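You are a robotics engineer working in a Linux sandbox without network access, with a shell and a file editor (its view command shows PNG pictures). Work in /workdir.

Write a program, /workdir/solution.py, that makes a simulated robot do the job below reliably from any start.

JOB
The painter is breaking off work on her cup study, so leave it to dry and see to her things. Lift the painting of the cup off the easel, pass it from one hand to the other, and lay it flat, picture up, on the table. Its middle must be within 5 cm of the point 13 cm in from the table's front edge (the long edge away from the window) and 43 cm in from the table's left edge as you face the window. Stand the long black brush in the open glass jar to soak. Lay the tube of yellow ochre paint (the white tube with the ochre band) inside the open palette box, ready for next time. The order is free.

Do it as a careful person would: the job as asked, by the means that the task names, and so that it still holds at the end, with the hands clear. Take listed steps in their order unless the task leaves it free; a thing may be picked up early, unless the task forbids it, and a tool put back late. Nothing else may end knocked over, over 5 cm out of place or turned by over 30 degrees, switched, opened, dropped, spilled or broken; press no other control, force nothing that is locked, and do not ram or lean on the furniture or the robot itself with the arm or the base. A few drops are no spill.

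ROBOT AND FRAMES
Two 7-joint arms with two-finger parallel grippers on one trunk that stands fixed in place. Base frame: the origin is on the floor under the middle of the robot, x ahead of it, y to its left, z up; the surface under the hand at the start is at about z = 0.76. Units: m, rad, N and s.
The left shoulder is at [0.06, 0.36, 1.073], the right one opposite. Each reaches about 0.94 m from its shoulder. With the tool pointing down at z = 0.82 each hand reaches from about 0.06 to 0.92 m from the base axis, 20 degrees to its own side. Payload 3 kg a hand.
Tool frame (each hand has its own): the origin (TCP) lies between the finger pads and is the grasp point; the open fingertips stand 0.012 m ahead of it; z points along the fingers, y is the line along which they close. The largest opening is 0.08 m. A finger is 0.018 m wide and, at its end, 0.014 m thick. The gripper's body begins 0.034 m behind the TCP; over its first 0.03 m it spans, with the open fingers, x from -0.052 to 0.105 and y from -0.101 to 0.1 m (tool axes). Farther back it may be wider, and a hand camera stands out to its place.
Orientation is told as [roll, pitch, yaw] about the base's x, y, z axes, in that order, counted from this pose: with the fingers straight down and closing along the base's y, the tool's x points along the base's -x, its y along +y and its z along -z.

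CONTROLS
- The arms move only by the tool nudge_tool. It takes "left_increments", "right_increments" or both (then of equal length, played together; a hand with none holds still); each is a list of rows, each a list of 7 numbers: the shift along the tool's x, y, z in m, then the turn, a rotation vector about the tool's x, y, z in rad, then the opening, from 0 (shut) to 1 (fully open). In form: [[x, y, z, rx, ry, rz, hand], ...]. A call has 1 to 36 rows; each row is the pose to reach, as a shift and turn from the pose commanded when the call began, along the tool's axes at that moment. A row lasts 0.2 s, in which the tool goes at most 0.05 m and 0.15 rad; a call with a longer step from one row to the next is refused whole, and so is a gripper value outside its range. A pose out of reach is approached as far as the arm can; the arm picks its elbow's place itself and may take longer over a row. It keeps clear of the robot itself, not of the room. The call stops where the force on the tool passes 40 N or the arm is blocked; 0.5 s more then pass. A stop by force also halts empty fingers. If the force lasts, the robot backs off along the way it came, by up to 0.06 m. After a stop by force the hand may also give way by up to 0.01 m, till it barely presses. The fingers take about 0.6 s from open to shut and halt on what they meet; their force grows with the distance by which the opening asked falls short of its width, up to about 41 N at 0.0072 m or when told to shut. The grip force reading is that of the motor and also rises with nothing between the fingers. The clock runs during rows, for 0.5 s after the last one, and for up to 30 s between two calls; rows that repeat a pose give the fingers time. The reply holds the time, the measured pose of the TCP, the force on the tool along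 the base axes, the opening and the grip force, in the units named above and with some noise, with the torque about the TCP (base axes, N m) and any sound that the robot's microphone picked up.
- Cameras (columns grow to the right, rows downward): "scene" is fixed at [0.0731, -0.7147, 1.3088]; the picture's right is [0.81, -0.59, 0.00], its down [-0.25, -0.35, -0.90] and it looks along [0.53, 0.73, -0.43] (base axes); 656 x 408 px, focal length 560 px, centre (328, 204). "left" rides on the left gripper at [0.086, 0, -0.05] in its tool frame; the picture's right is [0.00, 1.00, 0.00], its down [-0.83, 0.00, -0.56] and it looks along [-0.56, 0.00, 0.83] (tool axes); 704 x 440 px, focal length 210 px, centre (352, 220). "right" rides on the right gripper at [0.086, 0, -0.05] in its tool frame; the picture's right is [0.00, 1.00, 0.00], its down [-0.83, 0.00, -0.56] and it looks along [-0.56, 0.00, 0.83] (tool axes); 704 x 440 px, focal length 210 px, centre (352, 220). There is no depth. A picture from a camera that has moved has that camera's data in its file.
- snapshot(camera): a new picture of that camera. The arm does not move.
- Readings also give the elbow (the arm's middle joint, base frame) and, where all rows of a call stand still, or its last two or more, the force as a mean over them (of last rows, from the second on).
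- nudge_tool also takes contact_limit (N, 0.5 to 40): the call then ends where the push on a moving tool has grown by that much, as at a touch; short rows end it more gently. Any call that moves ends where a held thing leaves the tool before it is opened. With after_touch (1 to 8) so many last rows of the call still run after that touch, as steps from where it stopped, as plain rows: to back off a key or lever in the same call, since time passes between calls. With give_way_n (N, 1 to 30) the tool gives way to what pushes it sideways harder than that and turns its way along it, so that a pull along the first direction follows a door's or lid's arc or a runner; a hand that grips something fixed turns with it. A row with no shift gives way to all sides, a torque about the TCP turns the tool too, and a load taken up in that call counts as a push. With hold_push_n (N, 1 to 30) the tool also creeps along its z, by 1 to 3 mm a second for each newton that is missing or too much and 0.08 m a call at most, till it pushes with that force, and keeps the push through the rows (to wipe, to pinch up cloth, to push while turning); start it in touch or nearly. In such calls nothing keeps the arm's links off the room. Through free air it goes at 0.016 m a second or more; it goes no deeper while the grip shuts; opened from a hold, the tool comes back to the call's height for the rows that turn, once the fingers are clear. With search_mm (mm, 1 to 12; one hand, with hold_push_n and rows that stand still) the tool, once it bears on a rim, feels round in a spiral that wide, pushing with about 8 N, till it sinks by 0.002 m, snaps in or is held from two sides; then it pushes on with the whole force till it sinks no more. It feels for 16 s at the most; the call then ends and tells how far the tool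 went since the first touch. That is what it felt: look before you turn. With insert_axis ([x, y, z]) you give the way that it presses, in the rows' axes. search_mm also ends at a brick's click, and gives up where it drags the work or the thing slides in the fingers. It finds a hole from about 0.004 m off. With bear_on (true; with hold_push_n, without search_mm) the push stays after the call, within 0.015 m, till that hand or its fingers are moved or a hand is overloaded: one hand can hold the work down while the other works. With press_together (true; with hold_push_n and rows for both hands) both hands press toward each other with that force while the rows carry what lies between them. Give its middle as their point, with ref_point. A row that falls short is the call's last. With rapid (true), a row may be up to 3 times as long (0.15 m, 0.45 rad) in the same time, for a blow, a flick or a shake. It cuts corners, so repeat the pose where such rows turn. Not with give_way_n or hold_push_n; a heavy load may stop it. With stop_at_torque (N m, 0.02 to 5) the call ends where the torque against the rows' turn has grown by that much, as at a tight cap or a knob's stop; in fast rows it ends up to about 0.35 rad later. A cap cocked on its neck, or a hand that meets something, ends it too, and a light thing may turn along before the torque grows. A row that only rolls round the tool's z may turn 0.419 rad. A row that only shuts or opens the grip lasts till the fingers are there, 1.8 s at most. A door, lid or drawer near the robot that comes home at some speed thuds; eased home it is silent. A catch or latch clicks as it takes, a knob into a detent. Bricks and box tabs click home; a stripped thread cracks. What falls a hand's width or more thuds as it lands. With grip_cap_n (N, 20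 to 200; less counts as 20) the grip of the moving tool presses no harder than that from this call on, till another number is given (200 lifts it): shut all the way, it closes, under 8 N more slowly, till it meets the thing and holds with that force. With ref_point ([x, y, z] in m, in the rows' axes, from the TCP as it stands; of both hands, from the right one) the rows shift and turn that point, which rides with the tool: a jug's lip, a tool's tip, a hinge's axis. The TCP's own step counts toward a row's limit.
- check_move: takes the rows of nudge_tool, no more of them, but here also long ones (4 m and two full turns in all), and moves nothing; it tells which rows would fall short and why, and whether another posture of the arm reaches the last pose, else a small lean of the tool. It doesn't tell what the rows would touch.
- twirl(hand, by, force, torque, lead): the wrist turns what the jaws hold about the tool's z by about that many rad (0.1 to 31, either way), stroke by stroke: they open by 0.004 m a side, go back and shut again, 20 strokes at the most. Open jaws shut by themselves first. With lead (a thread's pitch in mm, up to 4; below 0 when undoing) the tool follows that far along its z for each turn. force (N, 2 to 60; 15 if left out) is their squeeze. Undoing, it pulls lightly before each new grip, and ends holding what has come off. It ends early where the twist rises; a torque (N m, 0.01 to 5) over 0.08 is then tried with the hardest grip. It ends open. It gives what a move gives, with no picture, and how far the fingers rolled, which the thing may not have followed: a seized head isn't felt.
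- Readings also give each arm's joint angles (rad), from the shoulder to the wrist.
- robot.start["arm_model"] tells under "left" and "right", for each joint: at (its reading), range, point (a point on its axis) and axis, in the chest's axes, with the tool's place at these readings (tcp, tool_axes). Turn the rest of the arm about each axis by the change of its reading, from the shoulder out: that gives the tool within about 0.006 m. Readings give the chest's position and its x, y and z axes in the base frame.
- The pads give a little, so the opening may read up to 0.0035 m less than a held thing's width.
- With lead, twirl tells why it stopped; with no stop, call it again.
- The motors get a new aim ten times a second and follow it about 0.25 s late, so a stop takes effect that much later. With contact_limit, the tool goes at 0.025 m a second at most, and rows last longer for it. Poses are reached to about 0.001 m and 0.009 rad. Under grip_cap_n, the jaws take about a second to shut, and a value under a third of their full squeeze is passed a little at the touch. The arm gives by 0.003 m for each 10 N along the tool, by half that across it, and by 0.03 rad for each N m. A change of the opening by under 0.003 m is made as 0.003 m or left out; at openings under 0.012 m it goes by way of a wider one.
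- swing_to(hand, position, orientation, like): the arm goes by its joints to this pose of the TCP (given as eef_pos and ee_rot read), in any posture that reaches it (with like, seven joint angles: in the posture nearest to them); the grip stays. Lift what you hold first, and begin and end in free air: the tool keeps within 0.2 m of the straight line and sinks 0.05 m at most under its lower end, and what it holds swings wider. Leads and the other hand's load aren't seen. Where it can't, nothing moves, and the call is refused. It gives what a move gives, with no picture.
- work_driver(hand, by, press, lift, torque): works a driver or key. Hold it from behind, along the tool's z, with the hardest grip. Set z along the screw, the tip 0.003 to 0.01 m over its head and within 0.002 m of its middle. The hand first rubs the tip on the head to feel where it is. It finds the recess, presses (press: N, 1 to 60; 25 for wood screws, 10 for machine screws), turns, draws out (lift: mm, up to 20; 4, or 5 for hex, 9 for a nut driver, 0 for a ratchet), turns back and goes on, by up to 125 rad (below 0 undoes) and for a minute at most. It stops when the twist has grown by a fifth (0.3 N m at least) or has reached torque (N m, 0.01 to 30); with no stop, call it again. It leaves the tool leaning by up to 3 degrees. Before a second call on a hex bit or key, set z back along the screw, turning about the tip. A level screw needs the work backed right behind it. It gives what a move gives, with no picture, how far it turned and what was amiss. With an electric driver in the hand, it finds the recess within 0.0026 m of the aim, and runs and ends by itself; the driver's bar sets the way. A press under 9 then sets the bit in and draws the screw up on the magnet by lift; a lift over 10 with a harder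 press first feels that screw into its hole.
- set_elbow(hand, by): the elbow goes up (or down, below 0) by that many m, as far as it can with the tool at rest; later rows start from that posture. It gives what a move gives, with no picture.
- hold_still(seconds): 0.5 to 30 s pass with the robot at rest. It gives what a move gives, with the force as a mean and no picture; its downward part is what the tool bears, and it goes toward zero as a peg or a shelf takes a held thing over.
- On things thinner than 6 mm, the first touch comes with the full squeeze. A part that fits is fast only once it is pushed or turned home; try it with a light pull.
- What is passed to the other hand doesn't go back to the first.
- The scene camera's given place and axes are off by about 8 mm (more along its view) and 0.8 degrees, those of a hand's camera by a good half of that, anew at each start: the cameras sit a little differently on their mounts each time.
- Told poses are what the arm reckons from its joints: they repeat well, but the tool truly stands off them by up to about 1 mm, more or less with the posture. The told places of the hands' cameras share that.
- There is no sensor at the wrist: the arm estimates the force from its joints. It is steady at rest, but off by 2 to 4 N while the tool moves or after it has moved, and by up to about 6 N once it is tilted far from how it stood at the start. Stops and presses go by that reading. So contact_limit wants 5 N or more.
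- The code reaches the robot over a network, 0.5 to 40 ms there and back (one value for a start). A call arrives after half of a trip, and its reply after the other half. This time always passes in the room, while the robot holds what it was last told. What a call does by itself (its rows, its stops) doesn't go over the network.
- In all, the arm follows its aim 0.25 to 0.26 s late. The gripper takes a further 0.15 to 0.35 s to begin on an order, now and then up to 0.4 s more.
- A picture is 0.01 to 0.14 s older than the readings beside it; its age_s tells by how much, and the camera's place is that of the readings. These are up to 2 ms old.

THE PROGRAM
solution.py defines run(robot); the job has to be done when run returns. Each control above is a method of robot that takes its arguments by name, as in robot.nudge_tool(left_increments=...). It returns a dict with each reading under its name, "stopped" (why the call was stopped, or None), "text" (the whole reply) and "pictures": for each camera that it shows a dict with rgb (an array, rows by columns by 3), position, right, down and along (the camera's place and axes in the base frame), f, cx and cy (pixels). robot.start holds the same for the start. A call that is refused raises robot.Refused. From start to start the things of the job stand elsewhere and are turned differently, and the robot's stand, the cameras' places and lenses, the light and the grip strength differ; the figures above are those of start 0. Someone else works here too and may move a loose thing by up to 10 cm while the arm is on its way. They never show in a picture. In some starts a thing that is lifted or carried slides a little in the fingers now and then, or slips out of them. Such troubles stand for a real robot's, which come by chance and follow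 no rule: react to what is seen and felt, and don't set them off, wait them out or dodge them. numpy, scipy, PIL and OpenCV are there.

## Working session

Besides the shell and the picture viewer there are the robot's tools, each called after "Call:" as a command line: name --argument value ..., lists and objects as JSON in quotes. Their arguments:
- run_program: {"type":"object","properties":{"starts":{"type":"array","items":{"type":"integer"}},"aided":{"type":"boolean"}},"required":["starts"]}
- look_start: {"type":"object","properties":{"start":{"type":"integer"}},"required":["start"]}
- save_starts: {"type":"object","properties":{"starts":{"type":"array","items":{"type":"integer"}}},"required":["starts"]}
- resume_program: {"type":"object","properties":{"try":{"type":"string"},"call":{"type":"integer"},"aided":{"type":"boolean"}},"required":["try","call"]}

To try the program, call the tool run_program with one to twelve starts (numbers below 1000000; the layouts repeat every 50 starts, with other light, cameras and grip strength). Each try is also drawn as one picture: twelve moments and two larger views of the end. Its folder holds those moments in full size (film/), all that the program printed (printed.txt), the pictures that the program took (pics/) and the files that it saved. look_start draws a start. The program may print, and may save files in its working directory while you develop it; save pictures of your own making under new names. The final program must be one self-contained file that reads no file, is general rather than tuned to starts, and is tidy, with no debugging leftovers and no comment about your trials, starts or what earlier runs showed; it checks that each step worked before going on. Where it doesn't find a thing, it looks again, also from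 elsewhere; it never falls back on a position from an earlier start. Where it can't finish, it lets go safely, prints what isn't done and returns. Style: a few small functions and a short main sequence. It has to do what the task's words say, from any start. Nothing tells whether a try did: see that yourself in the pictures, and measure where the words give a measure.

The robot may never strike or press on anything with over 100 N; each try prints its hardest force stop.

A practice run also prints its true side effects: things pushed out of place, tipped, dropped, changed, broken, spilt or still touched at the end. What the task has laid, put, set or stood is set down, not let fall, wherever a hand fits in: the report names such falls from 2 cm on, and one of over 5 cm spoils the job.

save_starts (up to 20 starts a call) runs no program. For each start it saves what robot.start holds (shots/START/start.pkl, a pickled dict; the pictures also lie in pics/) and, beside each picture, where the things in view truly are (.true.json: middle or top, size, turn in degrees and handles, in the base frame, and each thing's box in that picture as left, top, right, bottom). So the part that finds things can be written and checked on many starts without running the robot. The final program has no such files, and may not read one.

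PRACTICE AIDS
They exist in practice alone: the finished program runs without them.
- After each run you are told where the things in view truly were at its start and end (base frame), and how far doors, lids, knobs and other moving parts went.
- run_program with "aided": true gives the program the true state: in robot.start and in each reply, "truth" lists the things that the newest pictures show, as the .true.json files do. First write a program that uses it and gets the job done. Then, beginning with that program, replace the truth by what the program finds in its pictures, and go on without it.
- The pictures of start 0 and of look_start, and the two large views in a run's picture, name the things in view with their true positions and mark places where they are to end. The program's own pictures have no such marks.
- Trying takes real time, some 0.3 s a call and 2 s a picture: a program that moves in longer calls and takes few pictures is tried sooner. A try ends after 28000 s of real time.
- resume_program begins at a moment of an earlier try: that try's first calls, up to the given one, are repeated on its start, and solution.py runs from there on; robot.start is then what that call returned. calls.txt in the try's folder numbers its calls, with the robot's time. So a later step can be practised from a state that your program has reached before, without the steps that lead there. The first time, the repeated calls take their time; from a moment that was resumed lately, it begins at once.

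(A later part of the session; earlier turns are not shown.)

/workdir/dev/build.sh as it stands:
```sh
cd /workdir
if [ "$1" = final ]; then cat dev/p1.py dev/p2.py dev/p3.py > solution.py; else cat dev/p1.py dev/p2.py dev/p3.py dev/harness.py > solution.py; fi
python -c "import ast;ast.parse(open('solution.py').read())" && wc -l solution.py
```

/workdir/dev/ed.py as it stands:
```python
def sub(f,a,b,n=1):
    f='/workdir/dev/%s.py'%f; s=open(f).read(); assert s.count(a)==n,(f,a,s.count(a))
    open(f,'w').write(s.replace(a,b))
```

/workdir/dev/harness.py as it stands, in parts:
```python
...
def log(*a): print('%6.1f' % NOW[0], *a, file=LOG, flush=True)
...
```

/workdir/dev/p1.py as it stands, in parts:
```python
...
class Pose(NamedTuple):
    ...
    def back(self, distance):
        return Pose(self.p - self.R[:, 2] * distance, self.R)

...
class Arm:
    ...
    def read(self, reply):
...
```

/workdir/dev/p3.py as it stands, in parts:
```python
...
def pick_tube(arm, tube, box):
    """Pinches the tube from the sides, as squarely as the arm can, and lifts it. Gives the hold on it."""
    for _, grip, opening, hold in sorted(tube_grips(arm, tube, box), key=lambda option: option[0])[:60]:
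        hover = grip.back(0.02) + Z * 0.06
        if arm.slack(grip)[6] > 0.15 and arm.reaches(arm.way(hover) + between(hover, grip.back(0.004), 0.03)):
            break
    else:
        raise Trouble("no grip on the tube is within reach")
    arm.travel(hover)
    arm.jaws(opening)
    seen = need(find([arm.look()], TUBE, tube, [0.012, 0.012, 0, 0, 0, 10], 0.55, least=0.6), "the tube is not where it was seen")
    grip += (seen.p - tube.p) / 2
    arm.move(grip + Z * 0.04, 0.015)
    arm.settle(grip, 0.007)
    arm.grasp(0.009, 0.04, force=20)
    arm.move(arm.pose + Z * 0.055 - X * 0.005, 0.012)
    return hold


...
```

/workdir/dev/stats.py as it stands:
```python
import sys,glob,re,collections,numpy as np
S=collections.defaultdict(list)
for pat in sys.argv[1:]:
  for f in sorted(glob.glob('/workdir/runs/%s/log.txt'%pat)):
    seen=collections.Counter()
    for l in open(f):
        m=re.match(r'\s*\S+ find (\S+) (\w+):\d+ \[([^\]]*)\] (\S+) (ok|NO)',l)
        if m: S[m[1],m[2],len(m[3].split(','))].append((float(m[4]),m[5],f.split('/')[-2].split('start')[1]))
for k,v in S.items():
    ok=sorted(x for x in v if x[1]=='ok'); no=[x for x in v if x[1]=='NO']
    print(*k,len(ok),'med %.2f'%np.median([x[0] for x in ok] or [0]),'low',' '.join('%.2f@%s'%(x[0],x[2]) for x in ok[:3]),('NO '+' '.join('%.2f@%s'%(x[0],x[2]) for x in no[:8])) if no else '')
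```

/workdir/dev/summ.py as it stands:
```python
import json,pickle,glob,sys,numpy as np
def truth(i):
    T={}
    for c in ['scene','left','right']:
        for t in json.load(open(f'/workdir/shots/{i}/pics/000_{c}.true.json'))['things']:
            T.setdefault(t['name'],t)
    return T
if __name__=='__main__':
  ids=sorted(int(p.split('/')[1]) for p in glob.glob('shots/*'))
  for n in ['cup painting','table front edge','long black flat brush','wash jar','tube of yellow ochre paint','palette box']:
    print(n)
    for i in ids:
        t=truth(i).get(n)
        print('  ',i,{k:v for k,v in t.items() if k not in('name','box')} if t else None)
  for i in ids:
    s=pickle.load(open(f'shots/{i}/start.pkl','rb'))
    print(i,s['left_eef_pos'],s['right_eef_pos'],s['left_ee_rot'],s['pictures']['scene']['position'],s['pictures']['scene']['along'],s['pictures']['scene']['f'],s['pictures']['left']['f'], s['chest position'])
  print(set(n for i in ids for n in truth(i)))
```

Call:
run_program --starts '[2269,2300,2357,2403]'

```text
start 2269: the program ran to its end; ended at 368 s after 258 calls; force stops 0; side effects: none; picture: runs/026_start2269/film.png
truly, at the start (base frame, m): cup painting middle [0.868, 0.123, 0.86], turned -74.0 degrees; table front edge top [0.48, -0.15, 0.76], turned -90.0 degrees; long black flat brush middle [0.37, -0.37, 0.764], turned 85.0 degrees; wash jar top [0.73, 0.33, 0.764], turned -90.0 degrees; tube of yellow ochre paint middle [0.95, -0.277, 0.767], turned -90.0 degrees; palette top [0.683, -0.197, 0.764], turned 180.0 degrees; brush wash jar middle [0.73, 0.33, 0.806], turned -90.0 degrees; eraser middle [0.635, 0.3, 0.766], turned -80.0 degrees; black paint rag middle [0.742, 0.107, 0.766], its own corners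 [[0.647, 0.234, 0.761], [0.68, -0.001, 0.762], [0.845, -0.005, 0.761], [0.805, 0.196, 0.77]], 71% lying open; blob of yellow paint middle [0.561, -0.266, 0.773], slid to -0.0 (shut 0.0, open 0.002); blob of yellow ochre paint middle [0.621, -0.259, 0.773], slid to -0.0 (shut 0.0, open 0.002); table easel middle [0.874, 0.125, 0.842], turned -74.0 degrees; blob of white paint middle [0.705, -0.287, 0.775], slid to -0.0 (shut 0.0, open 0.002); remote number seven key middle [0.67, -0.008, 0.78], slid to -0.0 (shut 0.0, open 0.001); remote number four key middle [0.685, -0.008, 0.78], slid to -0.0 (shut 0.0, open 0.001); remote number one key middle [0.7, -0.008, 0.78], slid to -0.0 (shut 0.0, open 0.001)
truly, at the end (base frame, m): cup painting middle [0.48, 0.248, 0.762], turned -90.0 degrees; table front edge top [0.48, -0.15, 0.76], turned -90.0 degrees; long black flat brush middle [0.756, 0.294, 0.897], turned 129.0 degrees; wash jar top [0.73, 0.33, 0.764], turned -90.0 degrees; tube of yellow ochre paint middle [0.671, -0.166, 0.777], turned -31.0 degrees; palette top [0.683, -0.197, 0.764], turned 180.0 degrees; can of picture varnish middle [0.635, 0.635, 0.834], turned -90.0 degrees; eraser middle [0.635, 0.3, 0.766], turned -80.0 degrees; brush wash jar middle [0.73, 0.33, 0.806], turned -90.0 degrees
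truly, parts that move: blob of yellow paint slides from 0 (shut) to 2 (open) mm: -0 at the start, -0 to -0 on the way, -0 at the end; blob of yellow ochre paint slides from 0 (shut) to 2 (open) mm: -0 at the start, -0 to -0 on the way, -0 at the end; blob of white paint slides from 0 (shut) to 2 (open) mm: -0 at the start, -0 to -0 on the way, -0 at the end; remote number seven key slides from 0 (shut) to 1 (open) mm: -0 at the start, -0 to -0 on the way, -0 at the end; remote number four key slides from 0 (shut) to 1 (open) mm: -0 at the start, -0 to -0 on the way, -0 at the end; remote number one key slides from 0 (shut) to 1 (open) mm: -0 at the start, -0 to -0 on the way, -0 at the end; blob of crimson paint slides from 0 (shut) to 2 (open) mm: -0 at the start, -0 to -0 on the way, -0 at the end; blob of orange paint slides from 0 (shut) to 2 (open) mm: -0 at the start, -0 to -0 on the way, -0 at the end

start 2300: the program ran to its end; ended at 326 s after 225 calls; force stops 0; side effects: none; picture: runs/026_start2300/film.png
truly, at the start (base frame, m): cup painting middle [0.818, 0.172, 0.86], turned -74.0 degrees; table front edge top [0.43, -0.1, 0.76], turned -90.0 degrees; long black flat brush middle [0.419, -0.026, 0.764], turned 75.0 degrees; wash jar top [0.572, 0.508, 0.764], turned -127.0 degrees; tube of yellow ochre paint middle [0.9, -0.227, 0.767], turned -90.0 degrees; palette top [0.668, -0.198, 0.764], turned 101.0 degrees; blob of yellow ochre paint middle [0.595, -0.15, 0.773], slid to -0.0 (shut 0.0, open 0.002); blob of yellow paint middle [0.576, -0.092, 0.773], slid to -0.0 (shut 0.0, open 0.002); blob of white paint middle [0.584, -0.237, 0.775], slid to -0.0 (shut 0.0, open 0.002); blob of crimson paint middle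 [0.603, -0.241, 0.772], slid to -0.0 (shut 0.0, open 0.002); blob of orange paint middle [0.599, -0.27, 0.776], slid to -0.0 (shut 0.0, open 0.002); palette box middle [0.668, -0.198, 0.777], turned 101.0 degrees; eraser middle [0.585, 0.35, 0.766], turned -80.0 degrees; remote number zero key middle [0.605, 0.029, 0.78], slid to -0.0 (shut 0.0, open 0.001); brush wash jar middle [0.572, 0.508, 0.806], turned -127.0 degrees; blob of violet paint middle [0.597, -0.313, 0.774], slid to -0.0 (shut 0.0, open 0.002)
truly, at the end (base frame, m): cup painting middle [0.43, 0.301, 0.762], turned -90.0 degrees; table front edge top [0.43, -0.1, 0.76], turned -90.0 degrees; long black flat brush middle [0.608, 0.483, 0.897], turned 146.0 degrees; tube of yellow ochre paint middle [0.708, -0.161, 0.777], turned -138.0 degrees; palette top [0.668, -0.198, 0.764], turned 101.0 degrees; brush wash jar middle [0.572, 0.508, 0.806], turned -127.0 degrees; eraser middle [0.585, 0.35, 0.766], turned -80.0 degrees; can of picture varnish middle [0.585, 0.685, 0.834], turned -90.0 degrees
truly, parts that move: blob of yellow ochre paint slides from 0 (shut) to 2 (open) mm: -0 at the start, -0 to -0 on the way, -0 at the end; blob of yellow paint slides from 0 (shut) to 2 (open) mm: -0 at the start, -0 to -0 on the way, -0 at the end; blob of white paint slides from 0 (shut) to 2 (open) mm: -0 at the start, -0 to -0 on the way, -0 at the end; blob of crimson paint slides from 0 (shut) to 2 (open) mm: -0 at the start, -0 to -0 on the way, -0 at the end; blob of orange paint slides from 0 (shut) to 2 (open) mm: -0 at the start, -0 to -0 on the way, -0 at the end; remote number zero key slides from 0 (shut) to 1 (open) mm: -0 at the start, -0 to -0 on the way, -0 at the end; blob of violet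 paint slides from 0 (shut) to 2 (open) mm: -0 at the start, -0 to -0 on the way, -0 at the end; blob of blue paint slides from 0 (shut) to 2 (open) mm: -0 at the start, -0 to -0 on the way, -0 at the end

start 2357: the program ran to its end; ended at 319 s after 225 calls; force stops 0; side effects: none; picture: runs/026_start2357/film.png
truly, at the start (base frame, m): cup painting middle [0.768, 0.122, 0.86], turned -74.0 degrees; table front edge top [0.38, -0.15, 0.76], turned -90.0 degrees; long black flat brush middle [0.378, -0.163, 0.764], turned -59.0 degrees; wash jar top [0.63, 0.33, 0.764], turned -90.0 degrees; tube of yellow ochre paint middle [0.85, -0.277, 0.767], turned -90.0 degrees; palette top [0.674, -0.249, 0.764], turned -94.0 degrees; palette box middle [0.674, -0.249, 0.778], turned -94.0 degrees; blob of yellow ochre paint middle [0.732, -0.315, 0.774], slid to -0.0 (shut 0.0, open 0.002); blob of yellow paint middle [0.735, -0.376, 0.773], slid to -0.0 (shut 0.0, open 0.002); red round brush middle [0.673, -0.454, 0.763], turned -2.0 degrees; black paint rag middle [0.642, 0.107, 0.766], its own corners [[0.547, 0.234, 0.761], [0.58, -0.001, 0.762], [0.745, -0.005, 0.761], [0.705, 0.195, 0.77]], 71% lying open; blob of crimson paint middle [0.748, -0.225, 0.772], slid to -0.0 (shut 0.0, open 0.002); brush wash jar middle [0.63, 0.33, 0.806], turned -90.0 degrees; table easel middle [0.774, 0.125, 0.842], turned -74.0 degrees; blob of white paint middle [0.765, -0.233, 0.775], slid to -0.0 (shut 0.0, open 0.002); wide green brush middle [0.661, -0.494, 0.767], turned -3.0 degrees
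truly, at the end (base frame, m): cup painting middle [0.385, 0.245, 0.762], turned -91.0 degrees; table front edge top [0.38, -0.15, 0.76], turned -90.0 degrees; long black flat brush middle [0.652, 0.292, 0.897], turned 121.0 degrees; wash jar top [0.63, 0.33, 0.764], turned -90.0 degrees; tube of yellow ochre paint middle [0.639, -0.269, 0.777], turned -93.0 degrees; palette top [0.674, -0.249, 0.764], turned -94.0 degrees; varnish spray button middle [0.535, 0.635, 0.917], slid to -0.0 (shut 0.0, open 0.003); can of picture varnish middle [0.535, 0.635, 0.834], turned -90.0 degrees; eraser middle [0.535, 0.3, 0.766], turned -80.0 degrees; brush wash jar middle [0.63, 0.33, 0.806], turned -90.0 degrees; work lamp head middle [0.746, -0.603, 1.246], turned to -35.0 degrees (shut -35.0, open 0.0); blank canvas panel middle [0.675, 0.49, 0.762], turned -88.0 degrees; tube box lid middle [0.634, -0.8, 0.805], turned to -0.0 degrees (shut 0.0, open 105.0)
truly, parts that move: blob of yellow ochre paint slides from 0 (shut) to 2 (open) mm: -0 at the start, -0 to -0 on the way, -0 at the end; blob of yellow paint slides from 0 (shut) to 2 (open) mm: -0 at the start, -0 to -0 on the way, -0 at the end; blob of crimson paint slides from 0 (shut) to 2 (open) mm: -0 at the start, -0 to -0 on the way, -0 at the end; blob of white paint slides from 0 (shut) to 2 (open) mm: -0 at the start, -0 to -0 on the way, -0 at the end; varnish spray button slides from 0 (shut) to 3 (open) mm: -0 at the start, -0 to -0 on the way, -0 at the end; blob of orange paint slides from 0 (shut) to 2 (open) mm: -0 at the start, -0 to -0 on the way, -0 at the end; tube box lid turns from 0 (shut) to 105 (open) degrees: -0 at the start, -0 to -0 on the way, -0 at the end; remote number three key slides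 from 0 (shut) to 1 (open) mm: -0 at the start, -0 to -0 on the way, -0 at the end

start 2403: the program ran to its end; ended at 315 s after 224 calls; force stops 0; side effects: none; picture: runs/026_start2403/film.png
truly, at the start (base frame, m): cup painting middle [0.768, 0.172, 0.86], turned -74.0 degrees; table front edge top [0.38, -0.1, 0.76], turned -90.0 degrees; long black flat brush middle [0.366, -0.022, 0.764], turned -69.0 degrees; wash jar top [0.531, 0.465, 0.764], turned 165.0 degrees; tube of yellow ochre paint middle [0.85, -0.227, 0.767], turned -90.0 degrees; palette top [0.636, -0.144, 0.764], turned 179.0 degrees; brush wash jar middle [0.531, 0.465, 0.806], turned 165.0 degrees; eraser middle [0.535, 0.35, 0.766], turned -80.0 degrees; blob of yellow ochre paint middle [0.573, -0.205, 0.774], slid to -0.0 (shut 0.0, open 0.002); blob of yellow paint middle [0.512, -0.211, 0.773], slid to -0.0 (shut 0.0, open 0.002); palette box middle [0.636, -0.144, 0.778], turned 179.0 degrees; blob of white paint middle [0.656, -0.235, 0.775], slid to -0.0 (shut 0.0, open 0.002); blob of crimson paint middle [0.664, -0.217, 0.772], slid to -0.0 (shut 0.0, open 0.002); blob of orange paint middle [0.691, -0.227, 0.776], slid to -0.0 (shut 0.0, open 0.002); remote number nine key middle [0.57, 0.016, 0.78], slid to -0.0 (shut 0.0, open 0.001); remote number six key middle [0.585, 0.016, 0.78], slid to -0.0 (shut 0.0, open 0.001)
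truly, at the end (base frame, m): cup painting middle [0.381, 0.3, 0.762], turned -90.0 degrees; table front edge top [0.38, -0.1, 0.76], turned -90.0 degrees; long black flat brush middle [0.566, 0.438, 0.897], turned 143.0 degrees; wash jar top [0.531, 0.465, 0.764], turned 165.0 degrees; tube of yellow ochre paint middle [0.605, -0.109, 0.777], turned -90.0 degrees; palette top [0.636, -0.144, 0.764], turned 179.0 degrees; brush wash jar middle [0.531, 0.465, 0.806], turned 165.0 degrees; eraser middle [0.535, 0.35, 0.766], turned -80.0 degrees; can of picture varnish middle [0.535, 0.685, 0.834], turned -90.0 degrees; work lamp head middle [0.746, -0.553, 1.246], turned to -35.0 degrees (shut -35.0, open 0.0); tube box lid middle [0.634, -0.75, 0.805], turned to -0.0 degrees (shut 0.0, open 105.0); blank canvas panel middle [0.675, 0.54, 0.762], turned -88.0 degrees
truly, parts that move: blob of yellow ochre paint slides from 0 (shut) to 2 (open) mm: -0 at the start, -0 to -0 on the way, -0 at the end; blob of yellow paint slides from 0 (shut) to 2 (open) mm: -0 at the start, -0 to -0 on the way, -0 at the end; blob of white paint slides from 0 (shut) to 2 (open) mm: -0 at the start, -0 to -0 on the way, -0 at the end; blob of crimson paint slides from 0 (shut) to 2 (open) mm: -0 at the start, -0 to -0 on the way, -0 at the end; blob of orange paint slides from 0 (shut) to 2 (open) mm: -0 at the start, -0 to -0 on the way, -0 at the end; remote number nine key slides from 0 (shut) to 1 (open) mm: -0 at the start, -0 to -0 on the way, -0 at the end; remote number six key slides from 0 (shut) to 1 (open) mm: -0 at the start, -0 to -0 on the way, -0 at the end; remote number three key slides from 0 (shut) to 1 (open) mm: -0 at the start, -0 to -0 on the way, -0 at the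 end
```

```bash
cd /workdir; for s in 2269 2300 2357 2403; do echo == $s; grep -E "TROUBLE|STOP|SWING|NO|!" runs/026_start$s/log.txt | cut -c1-170; done; grep -A30 "== stow_tube" runs/026_start2269/log.txt | cut -c1-170
```

```text
== 2269
 292.6   STOP left stand_brush:675 stopped in row 4 (left hand): the force on the tool changed by as much [0.756 0.297 0.974] o 0.005
== 2300
 249.8   STOP left stand_brush:675 stopped in row 4 (left hand): the force on the tool changed by as much [0.612 0.481 0.972] o 0.0054
== 2357
 249.4   STOP left stand_brush:675 stopped in row 4 (left hand): the force on the tool changed by as much [0.655 0.297 0.972] o 0.0048
== 2403
 247.3   STOP left stand_brush:675 stopped in row 4 (left hand): the force on the tool changed by as much [0.567 0.439 0.969] o 0.0053
 310.6 == stow_tube
 316.8 find BOX find_box:563 [35, 36] 0.73 ok [ 0.685 -0.197  0.77 ] [  0.    0.  179.5] off 0.413
 321.3 find TUBE find_tube:754 [37] 0.91 ok [ 0.951 -0.276  0.767] [  0.    0.  -88.3] off 0.303
 334.1 find TUBE pick_tube:740 [38] 0.55 ok [ 0.96  -0.281  0.767] [  0.    0.  -99.3] off 0.030
 338.6   feel r pick_tube:743 False [ 0.949 -0.287  0.784] o 0.0798 q [ 0.27  1.6  -0.54  0.51 -0.41  0.45 -1.74]
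 342.1   grasp r pick_tube:744 None [ 0.949 -0.287  0.784] o 0.0248 q [ 0.26  1.6  -0.54  0.5  -0.41  0.45 -1.74]
 347.6 find BOX stow_tube:768 [39] 0.47 ok [ 0.687 -0.201  0.77 ] [   0.     0.  -179.4] off 0.006
 350.4   feel r stow_tube:772 False [ 0.673 -0.171  0.793] o 0.0248 q [ 1.36  1.16 -1.06  2.06 -0.66 -0.04 -0.98]
 359.6 find BOXED_TUBE stow_tube:775 [40] 0.79 ok [ 0.673 -0.164  0.776] [ -0.    0.4 -31.4] off 0.015
```

View /workdir/runs/026_start2269/film.png

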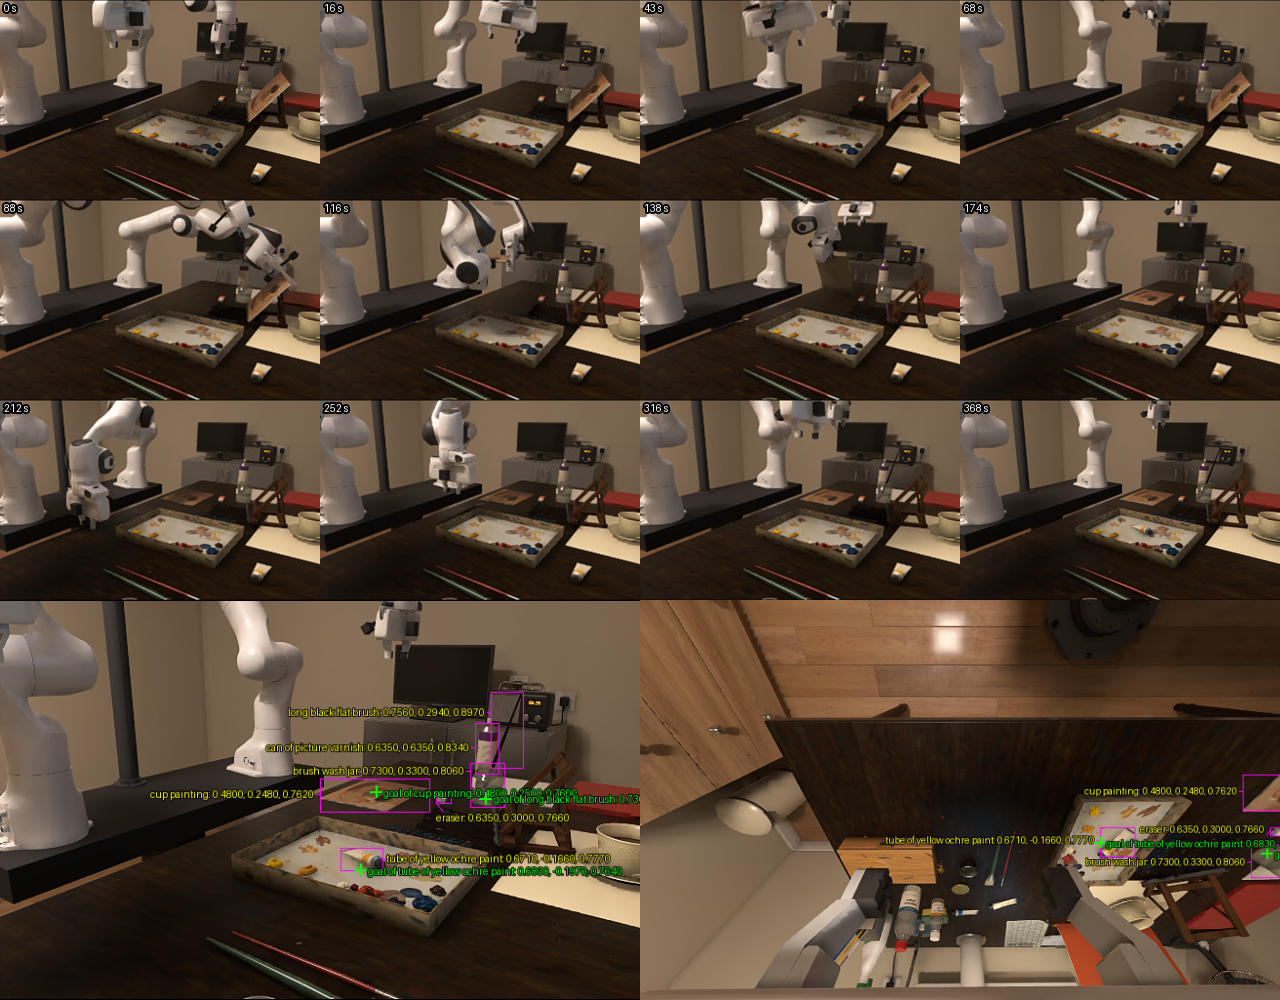

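```bash
cd /workdir; python dev/dump.py '026_start2269' 37,38,39,40 2 1.1; python dev/stats.py '02[2-6]*' 2>&1 | cut -c1-200
```

```text
CORNER survey 4 29 med 0.74 low 0.67@1005 0.68@2269 0.70@1277 
PAINTING lift_painting 2 31 med 0.90 low 0.85@1869 0.88@1108 0.88@1219 
PAINTING lift_painting 1 60 med 0.92 low 0.89@1869 0.89@1869 0.90@1577 
PAINTING pass_painting 1 29 med 0.93 low 0.86@1163 0.90@1108 0.90@1219 
PAINTING lay_painting 1 58 med 0.91 low 0.84@1979 0.88@1577 0.88@1869 
PAINTING dry_painting 1 29 med 0.88 low 0.86@1801 0.86@39 0.87@1056 
JAR soak_brush 2 32 med 0.63 low 0.40@1056 0.43@1277 0.48@1577 
LYING_BRUSH find_brush 2 42 med 0.87 low 0.77@1163 0.78@1656 0.79@1056 
LYING_BRUSH pick_brush 1 42 med 0.72 low 0.54@1801 0.55@1801 0.61@1390 
JAR stand_brush 1 112 med 0.56 low 0.44@1219 0.44@1869 0.45@1219 
UPRIGHT_BRUSH stand_brush 1 56 med 0.93 low 0.79@1056 0.83@1277 0.83@1577 
part stand_brush 1 16 med 0.75 low 0.63@39 0.67@1338 0.69@1056 
BOX stow_tube 2 14 med 0.71 low 0.65@1442 0.67@1390 0.68@1219 
TUBE stow_tube 2 35 med 0.73 low 0.61@2057 0.63@1519 0.63@1519 NO 0.59@39 0.57@39 0.50@1869 0.50@1869 0.56@1869 0.50@1869 0.48@1869 0.56@1869
TUBE stow_tube 1 31 med 0.88 low 0.78@1801 0.80@2057 0.80@2057 
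TUBE pick_tube 1 27 med 0.85 low 0.55@2269 0.77@2057 0.79@1163 NO 0.65@2057
BOX stow_tube 1 25 med 0.66 low 0.47@2269 0.48@1656 0.49@1056 
BOXED_TUBE stow_tube 1 25 med 0.82 low 0.74@1801 0.76@39 0.78@1390 
BOX find_box 2 53 med 0.72 low 0.62@2403 0.63@2403 0.66@1869 
STANDING_BRUSH stand_brush 1 12 med 0.90 low 0.53@1927 0.57@2161 0.75@2109 
TUBE find_tube 1 4 med 0.90 low 0.86@2300 0.89@2403 0.91@2269 
```

View /workdir/view/a.png

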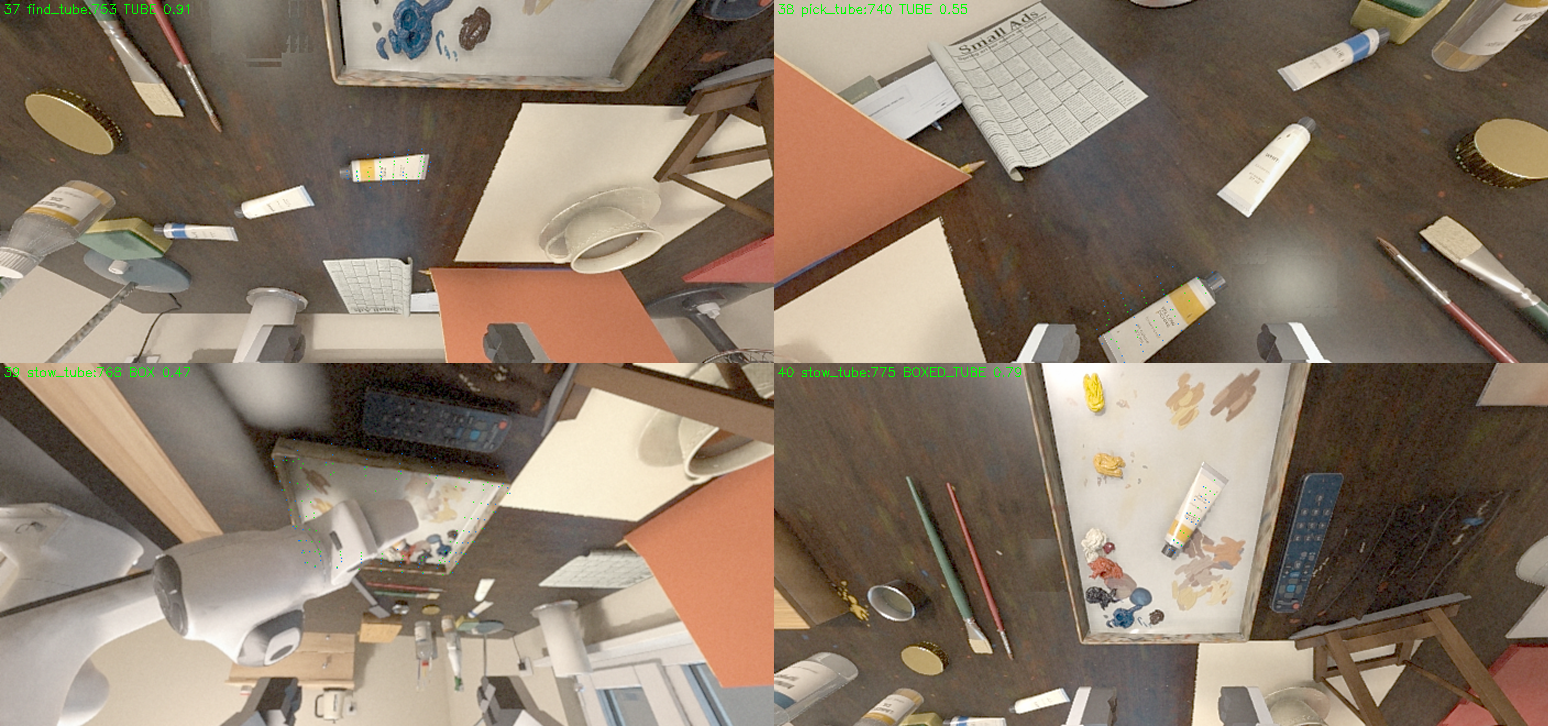

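```bash
cd /workdir; cat > /tmp/e1.py <<'E'
exec(open('/workdir/dev/ed.py').read())
sub('p3','hover = grip.back(0.02) + Z * 0.06','hover = grip.back(0.055) + Z * 0.025')
E
python /tmp/e1.py; sh dev/build.sh; cat > dev/tr.sh <<'E'
cd /workdir; for d in runs/$1*; do echo "== $d"; grep -E "TROUBLE|STOP|SWING| NO |!" $d/log.txt | grep -v "stand_brush.*changed by as much" | cut -c1-170; done
E
```

```text
880 solution.py
```

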